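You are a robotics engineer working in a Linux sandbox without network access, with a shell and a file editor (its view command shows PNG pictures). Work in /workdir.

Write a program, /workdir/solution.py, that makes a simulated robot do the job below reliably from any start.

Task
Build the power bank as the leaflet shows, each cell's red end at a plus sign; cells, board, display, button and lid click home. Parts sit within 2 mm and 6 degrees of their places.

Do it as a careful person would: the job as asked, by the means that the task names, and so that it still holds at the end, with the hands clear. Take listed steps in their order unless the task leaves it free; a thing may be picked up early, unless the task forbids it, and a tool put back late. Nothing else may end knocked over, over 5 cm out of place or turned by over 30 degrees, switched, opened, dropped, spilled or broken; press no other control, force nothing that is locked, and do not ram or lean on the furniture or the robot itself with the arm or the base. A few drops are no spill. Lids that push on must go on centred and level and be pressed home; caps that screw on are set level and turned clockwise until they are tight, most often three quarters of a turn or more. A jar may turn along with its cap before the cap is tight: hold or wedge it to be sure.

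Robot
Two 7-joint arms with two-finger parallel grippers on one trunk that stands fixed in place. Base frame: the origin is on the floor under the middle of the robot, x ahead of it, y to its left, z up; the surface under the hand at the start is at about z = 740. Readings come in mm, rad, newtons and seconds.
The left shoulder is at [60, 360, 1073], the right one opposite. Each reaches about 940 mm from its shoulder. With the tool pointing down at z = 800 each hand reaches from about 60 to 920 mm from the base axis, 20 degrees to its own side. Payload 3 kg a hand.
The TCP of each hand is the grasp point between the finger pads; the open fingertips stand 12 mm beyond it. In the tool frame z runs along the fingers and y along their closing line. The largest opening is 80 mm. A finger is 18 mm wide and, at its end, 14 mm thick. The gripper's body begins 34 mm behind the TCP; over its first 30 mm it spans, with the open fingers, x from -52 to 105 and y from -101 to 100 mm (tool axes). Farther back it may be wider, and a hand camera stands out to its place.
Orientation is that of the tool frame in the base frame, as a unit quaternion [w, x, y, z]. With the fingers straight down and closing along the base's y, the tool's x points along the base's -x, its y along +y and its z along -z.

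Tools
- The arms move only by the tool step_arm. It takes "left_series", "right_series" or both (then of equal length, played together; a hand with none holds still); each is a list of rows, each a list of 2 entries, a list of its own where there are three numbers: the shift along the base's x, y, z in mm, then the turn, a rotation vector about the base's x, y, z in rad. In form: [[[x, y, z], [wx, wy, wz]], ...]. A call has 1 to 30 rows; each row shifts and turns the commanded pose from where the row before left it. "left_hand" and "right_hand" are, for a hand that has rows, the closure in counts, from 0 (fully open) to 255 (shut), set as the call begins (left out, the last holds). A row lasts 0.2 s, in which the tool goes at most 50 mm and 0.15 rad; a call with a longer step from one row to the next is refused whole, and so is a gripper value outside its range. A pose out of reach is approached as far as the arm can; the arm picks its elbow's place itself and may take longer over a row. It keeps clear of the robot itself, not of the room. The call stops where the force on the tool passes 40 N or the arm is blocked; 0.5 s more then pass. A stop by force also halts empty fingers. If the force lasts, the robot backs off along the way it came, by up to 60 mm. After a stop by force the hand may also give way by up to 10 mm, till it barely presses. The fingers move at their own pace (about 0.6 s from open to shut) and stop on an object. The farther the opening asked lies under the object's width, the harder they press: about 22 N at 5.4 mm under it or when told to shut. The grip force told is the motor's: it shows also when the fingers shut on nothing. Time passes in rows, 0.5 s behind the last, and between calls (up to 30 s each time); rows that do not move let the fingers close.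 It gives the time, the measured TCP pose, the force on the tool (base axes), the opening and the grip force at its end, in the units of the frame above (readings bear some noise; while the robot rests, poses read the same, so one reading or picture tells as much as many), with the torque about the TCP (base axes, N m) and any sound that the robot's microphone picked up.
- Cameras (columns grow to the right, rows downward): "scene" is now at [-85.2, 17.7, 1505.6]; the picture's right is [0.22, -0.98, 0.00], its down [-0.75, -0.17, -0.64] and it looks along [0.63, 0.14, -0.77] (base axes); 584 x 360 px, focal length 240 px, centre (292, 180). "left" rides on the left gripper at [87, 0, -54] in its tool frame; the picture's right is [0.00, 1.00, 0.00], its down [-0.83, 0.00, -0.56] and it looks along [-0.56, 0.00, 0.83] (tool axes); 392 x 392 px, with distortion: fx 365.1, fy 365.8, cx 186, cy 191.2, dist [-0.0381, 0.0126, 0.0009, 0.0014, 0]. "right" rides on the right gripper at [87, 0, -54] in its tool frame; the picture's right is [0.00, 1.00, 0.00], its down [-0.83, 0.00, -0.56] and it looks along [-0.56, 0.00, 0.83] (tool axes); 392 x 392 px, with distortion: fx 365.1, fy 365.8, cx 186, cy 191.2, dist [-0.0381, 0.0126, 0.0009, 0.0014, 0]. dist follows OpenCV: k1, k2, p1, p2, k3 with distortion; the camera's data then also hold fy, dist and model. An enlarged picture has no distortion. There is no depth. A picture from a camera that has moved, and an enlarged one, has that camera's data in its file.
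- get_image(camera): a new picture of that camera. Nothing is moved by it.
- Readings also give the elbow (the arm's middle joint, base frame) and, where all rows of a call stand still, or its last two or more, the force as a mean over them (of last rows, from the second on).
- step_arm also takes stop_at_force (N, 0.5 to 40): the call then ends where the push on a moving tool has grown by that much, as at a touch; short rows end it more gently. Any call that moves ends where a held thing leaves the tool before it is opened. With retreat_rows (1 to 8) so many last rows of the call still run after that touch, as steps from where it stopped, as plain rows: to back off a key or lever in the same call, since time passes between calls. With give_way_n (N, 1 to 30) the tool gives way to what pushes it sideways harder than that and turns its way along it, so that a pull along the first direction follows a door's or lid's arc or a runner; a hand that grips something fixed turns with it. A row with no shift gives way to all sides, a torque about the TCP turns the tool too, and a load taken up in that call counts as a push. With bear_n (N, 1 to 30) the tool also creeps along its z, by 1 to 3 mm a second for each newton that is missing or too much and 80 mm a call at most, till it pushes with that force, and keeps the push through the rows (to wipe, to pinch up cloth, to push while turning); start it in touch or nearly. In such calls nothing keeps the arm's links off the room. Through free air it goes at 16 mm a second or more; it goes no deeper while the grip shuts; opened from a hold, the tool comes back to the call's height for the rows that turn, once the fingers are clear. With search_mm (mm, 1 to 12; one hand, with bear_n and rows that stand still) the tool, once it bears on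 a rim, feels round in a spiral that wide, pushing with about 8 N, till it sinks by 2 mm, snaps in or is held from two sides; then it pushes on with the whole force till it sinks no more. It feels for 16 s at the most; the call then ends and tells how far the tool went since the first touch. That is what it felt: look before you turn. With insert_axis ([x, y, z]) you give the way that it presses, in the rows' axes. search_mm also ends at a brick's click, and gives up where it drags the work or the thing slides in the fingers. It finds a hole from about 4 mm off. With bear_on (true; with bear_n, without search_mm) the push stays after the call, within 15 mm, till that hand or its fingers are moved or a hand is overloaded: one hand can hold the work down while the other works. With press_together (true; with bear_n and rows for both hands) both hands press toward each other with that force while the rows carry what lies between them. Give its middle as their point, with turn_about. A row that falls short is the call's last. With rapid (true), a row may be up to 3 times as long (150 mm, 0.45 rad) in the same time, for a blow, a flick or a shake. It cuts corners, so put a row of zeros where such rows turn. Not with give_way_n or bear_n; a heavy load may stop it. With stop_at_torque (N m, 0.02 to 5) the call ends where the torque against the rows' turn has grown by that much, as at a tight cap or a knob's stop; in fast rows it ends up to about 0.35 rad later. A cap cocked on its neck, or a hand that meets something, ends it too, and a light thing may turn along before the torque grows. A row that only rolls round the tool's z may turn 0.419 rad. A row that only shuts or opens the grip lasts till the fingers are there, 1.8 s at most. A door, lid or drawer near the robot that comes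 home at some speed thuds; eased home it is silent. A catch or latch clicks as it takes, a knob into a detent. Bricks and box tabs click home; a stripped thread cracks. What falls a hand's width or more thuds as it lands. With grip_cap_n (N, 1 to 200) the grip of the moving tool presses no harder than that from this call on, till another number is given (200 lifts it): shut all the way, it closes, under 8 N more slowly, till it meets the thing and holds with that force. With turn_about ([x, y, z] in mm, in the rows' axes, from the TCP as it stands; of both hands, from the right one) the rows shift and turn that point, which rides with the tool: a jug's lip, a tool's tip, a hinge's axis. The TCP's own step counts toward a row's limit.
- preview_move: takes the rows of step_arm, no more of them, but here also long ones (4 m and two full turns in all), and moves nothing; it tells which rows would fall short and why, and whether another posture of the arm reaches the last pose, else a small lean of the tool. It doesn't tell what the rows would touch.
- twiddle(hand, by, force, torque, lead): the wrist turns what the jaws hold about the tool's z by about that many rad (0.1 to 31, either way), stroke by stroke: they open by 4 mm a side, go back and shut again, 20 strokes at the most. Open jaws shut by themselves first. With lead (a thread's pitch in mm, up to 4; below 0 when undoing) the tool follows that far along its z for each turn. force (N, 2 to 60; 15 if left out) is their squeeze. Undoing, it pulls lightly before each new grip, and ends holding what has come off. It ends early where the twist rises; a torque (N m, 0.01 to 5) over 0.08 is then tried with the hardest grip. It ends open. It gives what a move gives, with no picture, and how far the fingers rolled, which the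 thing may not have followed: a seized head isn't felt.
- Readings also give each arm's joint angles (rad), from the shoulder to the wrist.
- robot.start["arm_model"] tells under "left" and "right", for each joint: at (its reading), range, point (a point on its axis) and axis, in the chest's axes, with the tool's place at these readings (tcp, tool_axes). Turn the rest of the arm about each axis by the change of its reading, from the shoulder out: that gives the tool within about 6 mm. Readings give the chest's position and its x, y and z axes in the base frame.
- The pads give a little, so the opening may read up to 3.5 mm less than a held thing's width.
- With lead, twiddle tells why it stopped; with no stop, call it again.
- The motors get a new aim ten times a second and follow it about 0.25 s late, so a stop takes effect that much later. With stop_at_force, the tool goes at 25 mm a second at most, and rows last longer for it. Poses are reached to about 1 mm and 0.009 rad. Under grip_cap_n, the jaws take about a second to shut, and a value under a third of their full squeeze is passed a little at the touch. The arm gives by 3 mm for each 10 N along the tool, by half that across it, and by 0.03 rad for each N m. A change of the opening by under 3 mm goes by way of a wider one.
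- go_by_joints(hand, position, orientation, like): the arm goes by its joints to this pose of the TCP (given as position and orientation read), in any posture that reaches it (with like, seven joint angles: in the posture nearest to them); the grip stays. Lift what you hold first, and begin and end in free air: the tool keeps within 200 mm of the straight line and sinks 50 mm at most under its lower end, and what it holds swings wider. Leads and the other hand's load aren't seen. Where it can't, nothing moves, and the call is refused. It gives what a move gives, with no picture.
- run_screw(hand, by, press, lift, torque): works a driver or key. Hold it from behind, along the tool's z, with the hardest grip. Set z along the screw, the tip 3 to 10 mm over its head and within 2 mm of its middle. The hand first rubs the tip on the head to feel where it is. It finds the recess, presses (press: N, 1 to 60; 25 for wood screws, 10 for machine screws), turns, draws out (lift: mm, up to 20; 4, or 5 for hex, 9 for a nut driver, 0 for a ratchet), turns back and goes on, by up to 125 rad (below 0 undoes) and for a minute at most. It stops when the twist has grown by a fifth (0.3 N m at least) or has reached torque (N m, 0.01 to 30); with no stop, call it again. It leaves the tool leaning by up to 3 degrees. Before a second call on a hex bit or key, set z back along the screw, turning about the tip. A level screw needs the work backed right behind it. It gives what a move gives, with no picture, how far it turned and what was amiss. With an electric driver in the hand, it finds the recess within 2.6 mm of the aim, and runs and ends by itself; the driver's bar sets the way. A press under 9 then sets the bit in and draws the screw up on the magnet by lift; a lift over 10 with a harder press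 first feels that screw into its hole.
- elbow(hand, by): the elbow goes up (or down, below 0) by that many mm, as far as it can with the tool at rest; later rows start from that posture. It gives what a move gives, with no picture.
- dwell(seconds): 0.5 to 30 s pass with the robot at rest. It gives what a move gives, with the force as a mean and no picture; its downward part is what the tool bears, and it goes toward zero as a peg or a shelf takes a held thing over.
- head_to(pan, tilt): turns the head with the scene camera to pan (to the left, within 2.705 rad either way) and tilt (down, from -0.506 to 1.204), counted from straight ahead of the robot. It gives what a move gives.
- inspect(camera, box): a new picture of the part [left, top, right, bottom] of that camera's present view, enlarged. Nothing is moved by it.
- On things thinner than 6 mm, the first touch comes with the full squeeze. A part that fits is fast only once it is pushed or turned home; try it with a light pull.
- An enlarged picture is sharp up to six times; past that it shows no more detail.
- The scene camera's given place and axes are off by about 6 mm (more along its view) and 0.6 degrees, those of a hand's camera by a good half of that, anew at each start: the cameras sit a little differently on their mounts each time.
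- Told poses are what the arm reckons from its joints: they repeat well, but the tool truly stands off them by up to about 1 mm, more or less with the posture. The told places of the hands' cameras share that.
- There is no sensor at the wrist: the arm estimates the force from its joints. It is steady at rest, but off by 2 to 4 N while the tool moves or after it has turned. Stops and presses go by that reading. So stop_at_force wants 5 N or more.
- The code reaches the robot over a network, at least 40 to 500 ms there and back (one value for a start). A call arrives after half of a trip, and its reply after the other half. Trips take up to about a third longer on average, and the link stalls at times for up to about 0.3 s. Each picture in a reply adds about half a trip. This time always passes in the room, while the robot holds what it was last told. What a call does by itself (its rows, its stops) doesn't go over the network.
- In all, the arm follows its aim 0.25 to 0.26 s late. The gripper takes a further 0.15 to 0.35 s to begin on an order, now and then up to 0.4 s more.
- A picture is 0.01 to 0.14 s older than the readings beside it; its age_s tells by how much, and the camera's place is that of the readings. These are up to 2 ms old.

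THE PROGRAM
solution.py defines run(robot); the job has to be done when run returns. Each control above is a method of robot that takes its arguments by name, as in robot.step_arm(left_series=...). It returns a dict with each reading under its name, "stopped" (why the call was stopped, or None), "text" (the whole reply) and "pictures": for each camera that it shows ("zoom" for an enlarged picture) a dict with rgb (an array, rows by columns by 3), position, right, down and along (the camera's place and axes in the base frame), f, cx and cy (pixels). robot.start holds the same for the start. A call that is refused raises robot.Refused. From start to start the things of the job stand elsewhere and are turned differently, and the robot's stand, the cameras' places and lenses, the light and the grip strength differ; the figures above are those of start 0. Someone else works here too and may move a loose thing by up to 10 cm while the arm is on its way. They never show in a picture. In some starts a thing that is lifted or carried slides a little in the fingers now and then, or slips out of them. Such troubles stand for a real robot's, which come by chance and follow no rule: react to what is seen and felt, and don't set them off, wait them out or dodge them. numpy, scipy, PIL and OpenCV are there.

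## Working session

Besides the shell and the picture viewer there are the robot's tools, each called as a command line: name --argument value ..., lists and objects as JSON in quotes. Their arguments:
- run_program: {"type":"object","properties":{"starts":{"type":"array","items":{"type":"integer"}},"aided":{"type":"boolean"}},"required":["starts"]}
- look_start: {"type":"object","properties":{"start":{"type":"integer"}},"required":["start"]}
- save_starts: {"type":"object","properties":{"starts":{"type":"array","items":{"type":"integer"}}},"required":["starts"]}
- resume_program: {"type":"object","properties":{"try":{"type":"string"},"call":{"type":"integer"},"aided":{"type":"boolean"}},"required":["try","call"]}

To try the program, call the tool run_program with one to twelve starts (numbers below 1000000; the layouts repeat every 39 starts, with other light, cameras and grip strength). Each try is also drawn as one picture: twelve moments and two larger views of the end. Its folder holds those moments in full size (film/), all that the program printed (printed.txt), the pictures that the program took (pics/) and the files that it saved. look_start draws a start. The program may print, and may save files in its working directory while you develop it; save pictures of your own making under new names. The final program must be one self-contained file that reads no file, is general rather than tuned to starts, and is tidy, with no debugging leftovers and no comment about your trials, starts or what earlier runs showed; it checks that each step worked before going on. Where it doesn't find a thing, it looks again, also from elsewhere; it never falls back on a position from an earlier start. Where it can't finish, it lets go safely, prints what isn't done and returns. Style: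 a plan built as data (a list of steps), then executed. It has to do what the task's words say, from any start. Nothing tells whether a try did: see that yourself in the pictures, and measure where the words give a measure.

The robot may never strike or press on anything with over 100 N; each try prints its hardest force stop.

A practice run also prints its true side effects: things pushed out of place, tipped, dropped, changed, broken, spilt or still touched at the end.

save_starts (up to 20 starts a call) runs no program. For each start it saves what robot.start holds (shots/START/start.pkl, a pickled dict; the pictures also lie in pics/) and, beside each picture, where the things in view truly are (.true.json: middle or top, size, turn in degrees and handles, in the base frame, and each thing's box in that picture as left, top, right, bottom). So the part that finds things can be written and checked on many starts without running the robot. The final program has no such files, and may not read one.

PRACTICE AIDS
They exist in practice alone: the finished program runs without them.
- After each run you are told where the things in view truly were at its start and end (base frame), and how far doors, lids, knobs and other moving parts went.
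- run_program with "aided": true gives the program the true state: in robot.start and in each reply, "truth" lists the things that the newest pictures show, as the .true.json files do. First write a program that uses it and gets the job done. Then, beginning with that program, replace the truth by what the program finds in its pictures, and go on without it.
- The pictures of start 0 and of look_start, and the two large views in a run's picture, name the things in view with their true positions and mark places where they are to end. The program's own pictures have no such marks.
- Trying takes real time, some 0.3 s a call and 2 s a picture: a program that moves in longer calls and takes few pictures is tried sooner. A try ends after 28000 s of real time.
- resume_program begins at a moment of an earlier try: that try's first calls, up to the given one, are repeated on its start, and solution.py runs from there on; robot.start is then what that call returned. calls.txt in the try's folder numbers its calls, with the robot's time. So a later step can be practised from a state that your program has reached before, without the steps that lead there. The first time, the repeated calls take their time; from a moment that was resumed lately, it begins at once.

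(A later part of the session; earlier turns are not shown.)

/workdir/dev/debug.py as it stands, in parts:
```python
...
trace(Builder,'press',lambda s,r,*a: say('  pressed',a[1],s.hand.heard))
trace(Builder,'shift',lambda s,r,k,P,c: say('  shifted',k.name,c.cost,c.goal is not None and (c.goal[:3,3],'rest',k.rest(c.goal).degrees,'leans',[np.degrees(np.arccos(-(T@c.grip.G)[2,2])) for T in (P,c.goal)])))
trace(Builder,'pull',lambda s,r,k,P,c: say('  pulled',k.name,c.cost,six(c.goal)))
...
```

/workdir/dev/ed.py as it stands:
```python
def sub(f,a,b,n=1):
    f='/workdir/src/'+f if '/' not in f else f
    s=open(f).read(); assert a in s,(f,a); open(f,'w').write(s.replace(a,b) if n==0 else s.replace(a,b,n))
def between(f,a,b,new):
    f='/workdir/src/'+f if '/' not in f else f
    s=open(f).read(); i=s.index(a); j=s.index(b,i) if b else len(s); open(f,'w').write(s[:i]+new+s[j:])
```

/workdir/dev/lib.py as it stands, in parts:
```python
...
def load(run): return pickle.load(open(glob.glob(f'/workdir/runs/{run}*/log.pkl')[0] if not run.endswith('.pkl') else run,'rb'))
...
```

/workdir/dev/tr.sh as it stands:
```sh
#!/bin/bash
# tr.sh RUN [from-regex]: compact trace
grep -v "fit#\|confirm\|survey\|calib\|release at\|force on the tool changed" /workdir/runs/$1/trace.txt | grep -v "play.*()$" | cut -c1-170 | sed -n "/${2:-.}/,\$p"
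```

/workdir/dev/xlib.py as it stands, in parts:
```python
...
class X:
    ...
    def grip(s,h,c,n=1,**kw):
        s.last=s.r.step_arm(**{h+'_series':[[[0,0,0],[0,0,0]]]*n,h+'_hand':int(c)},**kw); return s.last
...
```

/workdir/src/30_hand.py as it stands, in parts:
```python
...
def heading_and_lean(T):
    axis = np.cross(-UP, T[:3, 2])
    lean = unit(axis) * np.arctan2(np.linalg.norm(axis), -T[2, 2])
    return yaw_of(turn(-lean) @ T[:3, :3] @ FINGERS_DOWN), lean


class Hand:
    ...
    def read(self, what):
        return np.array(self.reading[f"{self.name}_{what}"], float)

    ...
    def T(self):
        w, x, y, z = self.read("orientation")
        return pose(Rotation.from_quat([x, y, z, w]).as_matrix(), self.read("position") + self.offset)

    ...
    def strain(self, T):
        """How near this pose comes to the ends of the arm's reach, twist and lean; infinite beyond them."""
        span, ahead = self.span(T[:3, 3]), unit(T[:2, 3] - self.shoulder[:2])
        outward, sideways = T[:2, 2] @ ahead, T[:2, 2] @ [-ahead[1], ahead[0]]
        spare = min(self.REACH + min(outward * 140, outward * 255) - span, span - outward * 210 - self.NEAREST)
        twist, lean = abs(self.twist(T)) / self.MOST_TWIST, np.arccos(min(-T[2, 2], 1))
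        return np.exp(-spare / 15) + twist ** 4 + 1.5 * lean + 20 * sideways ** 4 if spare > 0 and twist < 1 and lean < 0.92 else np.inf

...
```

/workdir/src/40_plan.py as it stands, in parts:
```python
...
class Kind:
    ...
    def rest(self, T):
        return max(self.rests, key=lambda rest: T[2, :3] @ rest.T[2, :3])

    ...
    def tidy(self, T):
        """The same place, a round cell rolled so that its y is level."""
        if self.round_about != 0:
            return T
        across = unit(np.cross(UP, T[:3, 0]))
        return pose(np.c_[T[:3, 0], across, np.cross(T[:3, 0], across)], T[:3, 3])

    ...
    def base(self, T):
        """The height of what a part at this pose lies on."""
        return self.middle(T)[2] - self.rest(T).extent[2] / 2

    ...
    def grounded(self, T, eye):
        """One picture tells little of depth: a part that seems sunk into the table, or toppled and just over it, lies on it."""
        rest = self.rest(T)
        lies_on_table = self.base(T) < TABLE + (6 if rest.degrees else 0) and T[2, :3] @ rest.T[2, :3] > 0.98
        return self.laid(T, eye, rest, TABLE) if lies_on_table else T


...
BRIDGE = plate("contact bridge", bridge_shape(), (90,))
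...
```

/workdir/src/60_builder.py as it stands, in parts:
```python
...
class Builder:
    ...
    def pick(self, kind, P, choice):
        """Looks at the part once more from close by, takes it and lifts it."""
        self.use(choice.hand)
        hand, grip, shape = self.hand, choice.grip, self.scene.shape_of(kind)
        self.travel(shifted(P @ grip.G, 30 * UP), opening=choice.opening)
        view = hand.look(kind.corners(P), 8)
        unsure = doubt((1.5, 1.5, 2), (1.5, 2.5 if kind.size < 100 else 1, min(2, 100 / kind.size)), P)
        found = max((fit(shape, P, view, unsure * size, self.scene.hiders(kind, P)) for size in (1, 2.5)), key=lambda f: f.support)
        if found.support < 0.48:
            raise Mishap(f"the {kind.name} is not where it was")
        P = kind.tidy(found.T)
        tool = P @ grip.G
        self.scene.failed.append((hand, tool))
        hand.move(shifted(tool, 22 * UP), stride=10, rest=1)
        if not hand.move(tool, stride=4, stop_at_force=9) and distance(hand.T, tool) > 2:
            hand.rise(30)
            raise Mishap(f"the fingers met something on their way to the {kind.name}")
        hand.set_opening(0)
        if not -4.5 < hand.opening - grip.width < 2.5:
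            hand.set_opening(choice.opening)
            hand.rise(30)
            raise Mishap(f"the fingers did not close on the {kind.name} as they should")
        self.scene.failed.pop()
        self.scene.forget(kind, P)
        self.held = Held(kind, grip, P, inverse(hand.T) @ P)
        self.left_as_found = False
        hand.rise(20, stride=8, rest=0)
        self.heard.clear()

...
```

```bash
cd /workdir && grep -v "settle\|release at\|survey\|calib" runs/036_start18/trace.txt | grep -v "play.*()$" | awk '!(/fit#/ && $1==last){print} {last=$1}' | cut -c1-150 | sed -n '6,140p' | grep -v "see_\|offset_of\|inhand\|aligned"
```

```text
  shifted case 0.20 ([572.0 92.00 740.0] rest 0 leans (0.18 0.00))
  confirm case (0.90 rest 0 [574.0 92.32 747.4] [0.14 -0.26 -105.9])
  case at [574.0 92.28 740.2 0.14 -0.26 -105.9]
  confirm contact bridge (0.87 rest 90 [506.2 -69.16 741.8] [0.00 0.00 34.67])
    fit#21 pick contact bridge s=0.72 e=48 [499.3 -72.62 741.6 61.97 73.41 114.5] d [-0.23 1.13 -0.20 0.45]
  !! pick the fingers did not close on the contact bridge as they should
===== contact bridge t=339
  confirm contact bridge (0.87 rest 90 [505.3 -69.20 741.8] [0.00 0.00 34.44])
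    fit#24 pick contact bridge s=0.66 e=43 [498.8 -73.83 741.7 -64.27 72.11 -48.51] d [0.11 -0.06 -0.09 0.45]
  !! pick the fingers did not close on the contact bridge as they should
===== contact bridge t=365
  confirm contact bridge (0.84 rest 90 [505.5 -69.57 741.8] [0.00 0.00 34.67])
    fit#27 pick contact bridge s=0.73 e=61 [498.8 -73.16 742.2 -40.27 82.30 -16.47] d [-0.07 1.02 0.51 1.23]
  !! pick the fingers did not close on the contact bridge as they should
===== contact bridge t=400
  confirm contact bridge (0.94 rest 90 [505.5 -68.70 741.8] [0.00 0.00 -146.5])
    fit#30 pick contact bridge s=0.66 e=55 [512.2 -64.29 741.4 70.23 68.48 -54.81] d [0.02 -0.13 -0.45 0.81]
  !! pick the fingers did not close on the contact bridge as they should
===== contact bridge t=434
  confirm contact bridge (0.90 rest 90 [513.8 -79.92 741.8] [0.00 0.00 34.63])
    fit#45 pick contact bridge s=0.72 e=46 [506.7 -83.95 741.7 71.70 67.52 127.5] d [-0.46 0.54 -0.10 0.45]
  !! pick the fingers did not close on the contact bridge as they should
===== contact bridge t=510
  confirm contact bridge (0.79 rest 90 [512.6 -80.64 741.8] [0.00 0.00 -144.7])
    fit#48 pick contact bridge s=0.58 e=42 [517.3 -74.57 742.0 -25.42 85.89 -177.9] d [-1.95 1.53 0.40 1.96]
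  picked contact bridge left cost 19.17 w 15.90 twist 33.56
  lowered [-0.52 0.02 -0.26 -0.12 0.04 -0.16]
  shifted contact bridge 19.17 ([551.0 -43.96 741.8] rest 90 leans (0.00 nan))
  confirm contact bridge (0.84 rest 90 [543.8 -48.83 741.8] [0.00 0.00 30.26])
    fit#51 pick contact bridge s=0.79 e=57 [536.9 -52.15 741.7 70.88 67.99 121.9] d [0.10 0.73 -0.14 0.63]
  picked contact bridge left cost 10.74 w 15.90 twist 25.53
  lowered [-0.28 -0.50 0.92 -0.23 0.17 -0.03]
  shifted contact bridge 10.74 ([522.2 -50.09 741.8] rest 90 leans (0.00 0.00))
  confirm contact bridge (0.81 rest 90 [531.7 -48.53 741.8] [0.00 0.00 15.64])
    fit#54 pick contact bridge s=0.71 e=65 [525.1 -51.20 741.2 -118.9 17.12 -148.0] d [1.16 -0.53 -0.72 0.54]
  picked contact bridge right cost 8.35 w 39.60 twist -62.72
  lowered [0.07 0.03 0.43 -0.01 0.16 -0.29]
  shifted contact bridge 8.35 ([531.0 -48.72 740.2] rest 0 leans (50.00 34.95))
  confirm contact bridge (0.83 rest 0 [531.2 -49.13 748.1] [0.00 0.00 -164.9])
    fit#57 pick contact bridge s=0.90 e=85 [531.2 -49.18 740.0 0.24 0.29 -164.8] d [-0.12 -0.03 -0.00 0.39]
  picked contact bridge right cost 0.04 w 39.60 twist -63.35
  lowered [-0.01 0.26 0.72 0.00 -0.41 -0.06]
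  offset (0.39 0.23 0.67 0.89) set()
===== torch plate t=660
  confirm torch plate (0.70 rest 90 [487.6 90.06 742.3] [0.00 0.00 49.13])
    fit#62 pick torch plate s=0.72 e=59 [482.0 83.20 742.0 82.47 59.60 156.7] d [0.38 -0.05 -0.31 0.60]
  picked torch plate left cost 17.25 w 17.80 twist 36.37
  lowered [-0.68 -0.21 0.67 -0.53 -0.20 -0.05]
  shifted torch plate 17.25 ([521.3 -50.34 742.3] rest 90 leans (0.00 0.00))
  confirm torch plate (0.68 rest 90 [530.5 -47.90 742.3] [0.00 0.00 15.03])
    fit#65 pick torch plate s=0.72 e=59 [523.2 -51.47 741.3 0.54 89.55 15.56] d [1.43 -1.25 -0.89 0.47]
  picked torch plate right cost 7.44 w 39.60 twist -63.51
  lowered [-0.85 0.10 0.66 0.16 0.18 0.18]
  shifted torch plate 7.44 ([530.1 -48.02 740.1] rest 0 leans (50.00 37.14))
  confirm torch plate (0.44 rest 0 [528.2 -49.81 749.0] [0.00 0.00 -164.9])
    fit#68 pick torch plate s=0.93 e=92 [527.2 -48.21 740.0 -0.34 -0.16 -164.9] d [-0.98 1.55 0.01 0.38]
  picked torch plate left cost 0.07 w 40.00 twist -78.31
  lowered [-0.13 -0.18 0.39 -0.10 -0.08 0.30]
  offset (0.45 0.37 2.77 0.74) set()
===== port plate t=779
  confirm port plate (0.80 rest 90 [502.8 133.7 742.3] [0.00 0.00 -145.7])
    fit#73 pick port plate s=0.80 e=87 [511.1 138.3 741.1 20.91 88.11 -119.3] d [0.84 -0.45 -1.16 0.28]
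  picked port plate left cost 8.56 w 17.80 twist 16.04
  lowered [-0.88 0.45 -0.14 0.02 0.22 -0.01]
  shifted port plate 8.56 ([539.0 -48.00 742.3] rest 90 leans (0.00 0.00))
  confirm port plate (0.90 rest 90 [529.2 -47.68 742.3] [0.00 0.00 -179.8])
    fit#76 pick port plate s=0.85 e=123 [539.3 -47.98 740.7 -86.66 55.97 67.83] d [1.09 -0.32 -1.78 2.15]
      play t=847 [520.6 -46.75 756.7] aim [520.6 -46.75 756.7] F [0.60 2.10 1.90] w 54.00 stopped in row 7 (right hand): the force on the tool changed
  !! pick the fingers met something on their way to the port plate
===== port plate t=850
  confirm port plate (0.87 rest 90 [530.8 -48.95 742.3] [0.00 0.00 180.0])
    fit#79 pick port plate s=0.92 e=112 [538.8 -47.42 741.7 0.78 88.47 -178.9] d [-0.96 1.51 -0.40 1.54]
  picked port plate left cost 8.58 w 39.60 twist -93.29
  lowered [0.48 -0.08 1.04 0.01 -0.04 0.08]
  shifted port plate 8.58 ([531.2 -48.95 740.1] rest 0 leans (50.00 37.14))
  confirm port plate (0.81 rest 0 [531.4 -47.94 749.0] [0.00 0.00 -0.22])
    fit#82 pick port plate s=0.84 e=107 [532.6 -49.16 739.7 -0.18 -0.01 -0.22] d [1.17 -1.19 -0.35 0.18]
  picked port plate right cost 0.07 w 40.00 twist -78.85
  lowered [0.41 0.14 -0.29 -0.11 0.19 0.12]
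  offset (0.47 0.06 0.98 0.90) set()
===== charging board t=944
  confirm charging board (0.76 rest 0 [474.1 -9.43 746.4] [0.00 0.00 -53.22])
    fit#87 pick charging board s=0.80 e=120 [472.9 -7.75 740.0 -0.09 -0.27 -53.12] d [-1.20 1.71 0.07 0.30]
  picked charging board left cost 0.01 w 34.00 twist 33.70
  lowered [-0.34 0.09 0.03 0.08 0.04 -0.02]
  offset (0.43 0.44 0.36 0.74) set()
      play t=987 [565.4 26.48 769.5] aim [565.4 26.48 769.5] F [0.60 -0.30 0.90] w 0.00 stopped in row 14 (left hand): the force on the tool changed (
  pressed 14 {'snap'}
  offset (0.49 -0.58 0.28 0.77) {'snap'}
===== display t=990
  confirm display None
  confirm display None
  confirm display None
  confirm display None
  confirm display (0.82 rest 180 [438.9 14.14 742.5] [0.00 0.00 58.24])
    fit#99 pick display s=0.74 e=38 [440.6 13.72 744.0 178.3 -0.02 -122.1] d [1.61 -0.40 -1.00 1.88]
  picked display left cost 11.82 w 12.90 twist 55.31
  lowered [-0.23 -0.33 -2.07 -0.05 0.08 0.08]
  shifted display 11.82 ([446.0 -34.00 745.0] rest 180 leans (10.00 10.00))
  confirm display (0.92 rest 90 [443.7 -38.25 747.3] [19.88 0.71 -120.0])
    fit#102 pick display s=0.32 e=23 [445.4 -36.30 748.0 80.32 53.28 -26.60] d [0.46 -0.22 0.63 0.49]
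  !! pick the display is not where it was
===== display t=1044
  confirm display (0.92 rest 180 [446.7 -35.05 742.5] [0.00 0.00 60.30])
    fit#105 pick display s=0.83 e=40 [448.2 -35.96 742.7 179.9 -0.00 -120.0] d [1.49 -0.91 -2.26 0.30]
  picked display right cost 6.67 w 20.00 twist -23.87
  lowered [-0.31 0.44 0.31 0.25 0.08 -0.24]
  shifted display 6.67 ([445.5 -37.20 747.5] rest 90 leans (50.00 32.03))
  confirm display (0.81 rest 90 [446.7 -34.70 746.9] [0.00 0.00 57.55])
    fit#108 pick display s=0.87 e=39 [445.8 -35.72 746.5 0.82 87.23 59.25] d [0.43 1.10 -0.24 2.84]
  picked display right cost 4.70 w 20.00 twist -27.35
  lowered [0.24 -0.67 0.67 0.06 -0.18 0.03]
  shifted display 4.70 ([445.8 -36.01 744.3] rest 0 leans (50.00 1.45))
  confirm display (0.89 rest 0 [447.4 -37.61 742.5] [0.00 0.00 -122.7])
```

```bash
cd /workdir && grep -n "33[0-9]\.\|32[0-9]\." runs/036_start18/calls.txt | cut -c1-200 | head -12; python3 - <<'P'
import sys; sys.path.insert(0,'dev')
from lib import *
L=load('036_start18')
for i in (21,24,27,30,45,48,51):
    e=L[i]; T=e['tool']; P=max(e['fits'],key=lambda f:f['support'])['T']
    print(i,e['hand'],T[:3,3],heading_and_lean(T)[0].round(),np.degrees(heading_and_lean(T)[1]),BRIDGE.base(P),e['opening'])
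P
grep -v "settle\|release at\|survey\|calib" runs/036_start18/trace.txt | grep -v "play.*()$" | awk '!(/fit#/ && $1==last){print} {last=$1}' | cut -c1-150 | sed -n '141,200p' | grep -v "see_\|offset_of\|inhand\|aligned"
```

```text
162:162 327.9 s step_arm
163:163 328.0 s inspect
164:164 329.4 s step_arm
165:165 332.2 s step_arm
166:166 334.3 s step_arm
167:167 336.4 s step_arm
168:168 338.6 s step_arm
21 right [506.19 -68.11 782.63] -55.0 [-0.13  0.05  0.  ] 743.6570566716342 28.9
24 right [505.86 -69.85 782.07] 124.0 [-0.25 -0.03  0.  ] 743.2140194537442 29.6
27 left [507.17 -68.72 782.65] 125.0 [-0.24 -0.19  0.  ] 743.4616971317532 29.6
30 right [505.19 -69.23 783.41] 33.0 [-0.03 -0.1   0.  ] 739.5364022977205 54.0
45 right [513.04 -79.6  783.24] -55.0 [-0.21  0.01  0.  ] 743.770521903828 28.9
48 left [512.49 -79.96 782.85] -54.0 [-0.29  0.12  0.  ] 740.4036759429168 28.9
51 left [543.87 -49.29 782.92] -60.0 [-0.06  0.07  0.  ] 739.8632791871672 29.6
    fit#111 pick display s=0.88 e=87 [447.2 -37.15 739.7 0.30 -0.53 -122.9] d [-0.18 0.49 -0.26 0.63]
  picked display right cost 1.00 w 20.00 twist -27.83
  lowered [0.12 0.54 -0.06 -0.21 0.12 -0.03]
  offset (0.20 0.98 0.47 0.78) set()
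      play t=1165 [564.3 26.02 772.7] aim [563.8 26.25 772.6] F [-1.60 -0.10 -0.40] w 0.00  (heard: snap)
  pressed 0 {'snap'}
  offset (0.29 0.02 0.49 0.79) {'snap'}
===== button t=1168
  confirm button (0.98 rest 90 [503.4 61.28 745.2] [0.00 0.00 -141.4])
    fit#117 pick button s=0.84 e=22 [506.6 64.96 745.0 127.0 0.81 38.33] d [-0.56 0.62 -0.22 0.47]
  picked button right cost 5.91 w 9.20 twist 130.29
  lowered [-0.10 -0.02 0.76 0.24 -0.31 -0.07]
  shifted button 5.91 ([505.1 62.60 742.3] rest 0 leans (40.00 24.21))
  confirm button (0.97 rest 0 [509.9 65.43 744.9] [0.00 0.00 -64.00])
    fit#120 pick button s=0.83 e=20 [509.3 67.18 739.7 0.02 0.30 -64.00] d [-0.64 1.73 -0.28 0.30]
  picked button left cost 0.01 w 8.90 twist 14.00
  lowered [-0.16 0.55 -0.04 0.45 -0.31 0.02]
  offset (0.24 0.93 0.76 0.83) set()
      play t=1278 [545.8 32.68 776.5] aim [545.3 32.92 773.1] F [-0.10 -0.60 8.40] w 0.00  (heard: snap, pop)
  pressed 0 {'snap', 'pop'}
  offset (0.34 0.15 0.18 0.87) {'snap', 'pop'}
      play t=1297 [555.2 11.15 772.5] aim [555.2 11.15 772.5] F [-1.50 -0.20 1.10] w 0.00 stopped in row 8 (right hand): the force on the tool changed
  pressed 12 set()
  refastened
```

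```bash
cd /workdir && grep -h "fit#[0-9]* pick" runs/036_start18/trace.txt | python3 -c "
import sys,re
L=sys.stdin.read().split('\n')[:-1]
for a,b in zip(L[::2],L[1::2]):
    da,db=[[float(v) for v in x.split(' d [')[1][:-1].split()] for x in (a,b)]
    if sum(abs(p-q) for p,q in zip(da,db))>1: print(a.split('[')[0],da,'|',b.split('[')[0].split('s=')[1],db)
"; echo; grep -h "fit#[0-9]* pick" runs/026*/trace.txt | python3 -c "
import sys,re
L=sys.stdin.read().split('\n')[:-1]
print(len(L))
for a,b in zip(L[::2],L[1::2]):
    da,db=[[float(v) for v in x.split(' d [')[1][:-1].split()] for x in (a,b)]
    if sum(abs(p-q) for p,q in zip(da,db))>1.5: print(a.split('[')[0],da,'|',b.split('[')[0].split('s=')[1],db)
"
```

```text
    fit#21 pick contact bridge s=0.72 e=48  [-0.23, 1.13, -0.2, 0.45] | 0.78 e=55  [-2.57, 3.97, 3.66, 2.74]
    fit#24 pick contact bridge s=0.66 e=43  [0.11, -0.06, -0.09, 0.45] | 0.75 e=51  [1.63, -2.79, 3.21, 2.63]
    fit#27 pick contact bridge s=0.73 e=61  [-0.07, 1.02, 0.51, 1.23] | 0.78 e=65  [1.39, -1.26, 3.46, 3.04]
    fit#45 pick contact bridge s=0.72 e=46  [-0.46, 0.54, -0.1, 0.45] | 0.79 e=55  [-2.85, 3.41, 3.77, 2.68]
    fit#48 pick contact bridge s=0.58 e=42  [-1.95, 1.53, 0.4, 1.96] | 0.57 e=37  [-1.56, 1.24, -0.12, 1.02]
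    fit#65 pick torch plate s=0.72 e=59  [1.43, -1.25, -0.89, 0.47] | 0.74 e=60  [1.56, -1.22, -1.01, 3.75]
    fit#76 pick port plate s=0.85 e=123  [1.09, -0.32, -1.78, 2.15] | 0.86 e=127  [1.09, -0.58, -1.99, 3.97]
    fit#79 pick port plate s=0.92 e=112  [-0.96, 1.51, -0.4, 1.54] | 0.89 e=132  [-1.11, 1.51, -0.3, 5.71]
    fit#99 pick display s=0.74 e=38  [1.61, -0.4, -1.0, 1.88] | 0.81 e=41  [0.06, 0.68, 1.69, 4.04]
    fit#105 pick display s=0.83 e=40  [1.49, -0.91, -2.26, 0.3] | 0.89 e=48  [1.62, -0.92, 1.45, 2.36]

222
    fit#83 pick lid s=0.00  [-0.33, 0.39, -0.56, 3.22] | 0.01  [0.01, 1.47, 1.13, 3.55]
    fit#64 pick cell s=0.03  [0.21, -1.42, -0.93, 1.98] | 0.03  [1.39, 1.07, 13.42, 0.83]
    fit#80 pick charging board s=0.78  [0.36, 0.4, -0.04, 1.53] | 0.74  [0.24, 0.29, 0.03, 0.3]
    fit#16 pick case s=0.05  [2.18, 0.28, 1.38, 1.69] | 0.12  [4.5, 7.19, -0.56, 0.71]
    fit#94 pick port plate s=0.14  [0.39, 2.26, 4.6, 1.58] | 0.84  [-2.28, -0.07, 6.12, 2.52]
```

```bash
cd /workdir && python3 - <<'P'
import sys; sys.path.insert(0,'dev')
from ed import *
sub('30_hand.py',"np.arccos(min(-T[2, 2], 1))","np.arccos(np.clip(-T[2, 2], -1, 1))")
sub('/workdir/dev/debug.py',"np.arccos(-(T@c.grip.G)[2,2])","np.arccos(np.clip(-(T@c.grip.G)[2,2],-1,1))")
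sub('60_builder.py',"""        P = kind.tidy(found.T)
        tool = P @ grip.G""","""        P = kind.grounded(found.T, view.eye) if kind.rest(P).degrees else kind.tidy(found.T)
        tool = P @ grip.G""")
P
dev/build.sh dev/debug.py; cp -r src tmp/src_v3
```

```text
1880 solution.py
```

run_program --starts '[34]'

```text
start 34: the program ran to its end; ended at 677 s after 370 calls; force stops 0; side effects: none; picture: runs/037_start34/film.png
truly, at the start (base frame, mm): power bank case middle [655.0, 28.0, 747.0], turned -67.0 degrees; contact bridge middle [669.0, -179.0, 752.0], turned -94.0 degrees; port plate middle [666.0, -221.0, 753.0], turned -94.0 degrees; torch plate middle [663.0, -263.0, 753.0], turned -94.0 degrees; round cell middle [406.0, 298.0, 749.0], turned -36.0 degrees; round cell middle [531.0, 185.0, 752.0], turned 124.0 degrees; round cell middle [710.0, 320.0, 749.0], turned -31.0 degrees; round cell middle [646.0, 190.0, 752.0], turned 119.0 degrees; charging board middle [413.0, 113.0, 747.0], turned 140.0 degrees; charge display middle [589.0, -246.0, 754.0], turned -94.0 degrees; power bank lid middle [459.0, 46.0, 747.0], turned 2.0 degrees; fittings board middle [596.0, -216.0, 745.0], turned -94.0 degrees; round loudspeaker middle [588.0, -402.0, 754.0], turned -90.0 degrees; slim battery middle [648.0, -440.0, 754.0], turned -90.0 degrees; small parts board middle [560.0, -440.0, 745.0], turned -90.0 degrees; cell board middle [560.0, 250.0, 746.0], turned -90.0 degrees
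truly, at the end (base frame, mm): power bank case middle [631.0, 24.0, 747.0], turned -89.0 degrees; port plate middle [633.0, -65.0, 751.0], turned -89.0 degrees; round cell middle [641.0, 73.0, 751.0], turned -89.0 degrees; round cell middle [620.0, 2.0, 751.0], turned -89.0 degrees; round cell middle [643.0, 3.0, 751.0], turned -89.0 degrees; charge display middle [638.0, -43.0, 758.0], turned -89.0 degrees; button cap middle [619.0, -43.0, 760.0], turned -101.0 degrees; power bank lid middle [631.0, 23.0, 758.0], turned -89.0 degrees
second near cell: the left hand stopped on its way: stopped in row 14 (left hand): the held thing left the tool; the commanded pose is now the measured one
button: the right hand stopped on its way: stopped in row 2 (right hand): the held thing left the tool; the commanded pose is now the measured one
seated 11 t=677 wall-elbow 182 back 1
```

View /workdir/runs/037_start34/film.png

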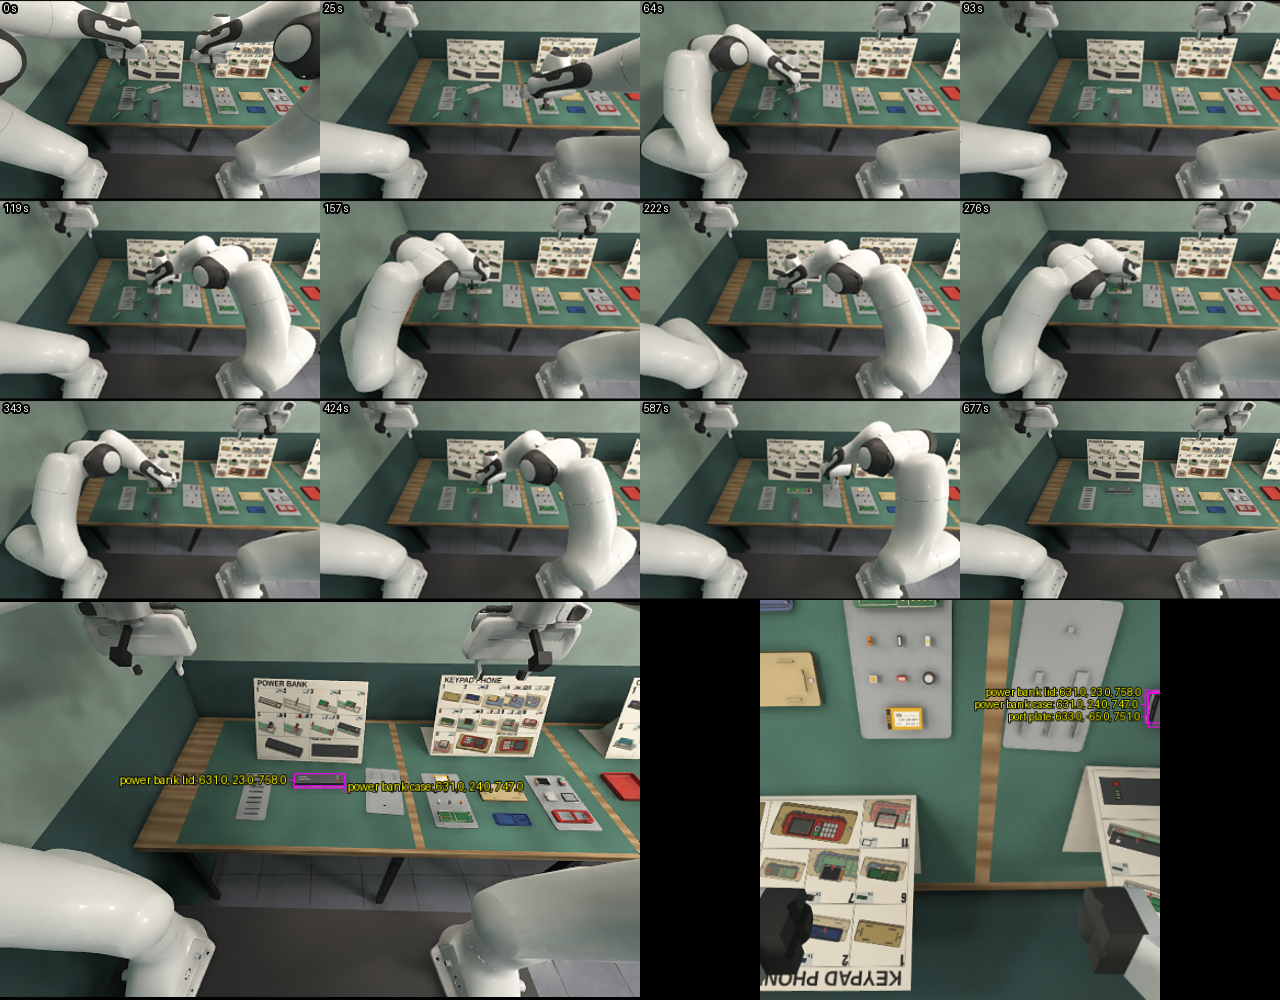

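```bash
cd /workdir && dev/tr.sh 037_start34 "second near" | grep -v "offset\|inhand\|aligned" | head -50
```

```text
===== second near cell t=276
  picked cell left cost 1.47 w 17.20 twist 17.91
      play t=296 [607.6 168.6 791.5] aim [607.6 168.6 791.5] F [1.90 1.90 -0.80] w 0.00 stopped in row 14 (left hand): the held thing left the tool; (stopped in row 14 (l
  !! travel the left hand stopped on its way: stopped in row 14 (left hand): the held thing left the tool; the commanded pose is now the measured one
===== second near cell t=304
  picked cell left cost 0.19 w 63.70 twist -49.55
  lowered [0.32 0.27 0.66 -0.02 0.18 0.18]
  pressed 14 {'snap'}
===== charging board t=346
  picked charging board right cost 0.59 w 33.80 twist -137.81
  lowered [0.76 -0.72 0.36 -0.35 -0.42 0.21]
  pressed 14 {'snap'}
===== display t=396
  picked display right cost 0.02 w 19.80 twist 28.82
  lowered [-0.29 0.68 0.34 -0.25 0.05 0.03]
      play t=447 [637.4 -46.23 773.3] aim [637.4 -46.13 773.1] F [-0.30 0.40 0.20] w 0.00  (heard: snap)
  pressed 0 {'snap'}
===== button t=450
  picked button right cost 0.01 w 0.00 twist 12.40
      play t=467 [525.4 -212.1 789.1] aim [525.4 -212.1 789.1] F [-1.10 -0.20 -0.40] w 0.00 stopped in row 2 (right hand): the held thing left the tool; (stopped in row 2
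  !! travel the right hand stopped on its way: stopped in row 2 (right hand): the held thing left the tool; the commanded pose is now the measured one
===== button t=476
  picked button right cost 0.01 w 8.80 twist 7.11
  lowered [-0.01 0.02 0.12 -0.20 0.17 0.01]
      play t=528 [618.4 -46.01 777.1] aim [618.0 -46.21 773.2] F [-0.70 0.50 8.20] w 0.00  (heard: snap, pop)
  pressed 0 {'pop', 'snap'}
  pressed 12 {'snap'}
  refastened
===== torch plate t=545
  picked torch plate right cost 0.05 w 39.50 twist 32.01
  lowered [0.22 0.13 0.51 0.16 0.09 0.21]
===== port plate t=578
  picked port plate right cost 0.02 w 39.50 twist 28.26
  lowered [-0.68 0.32 0.15 0.02 -0.21 0.13]
===== lid t=609
  picked lid right cost 0.17 w 48.10 twist 95.40
  lowered [-0.84 0.82 0.01 -0.10 0.03 -0.27]
      play t=644 [632.3 -34.16 767.4] aim [631.7 -34.04 767.9] F [-0.30 -0.10 0.20] w 54.10  (heard: snap)
  pressed 14 {'snap'}
```

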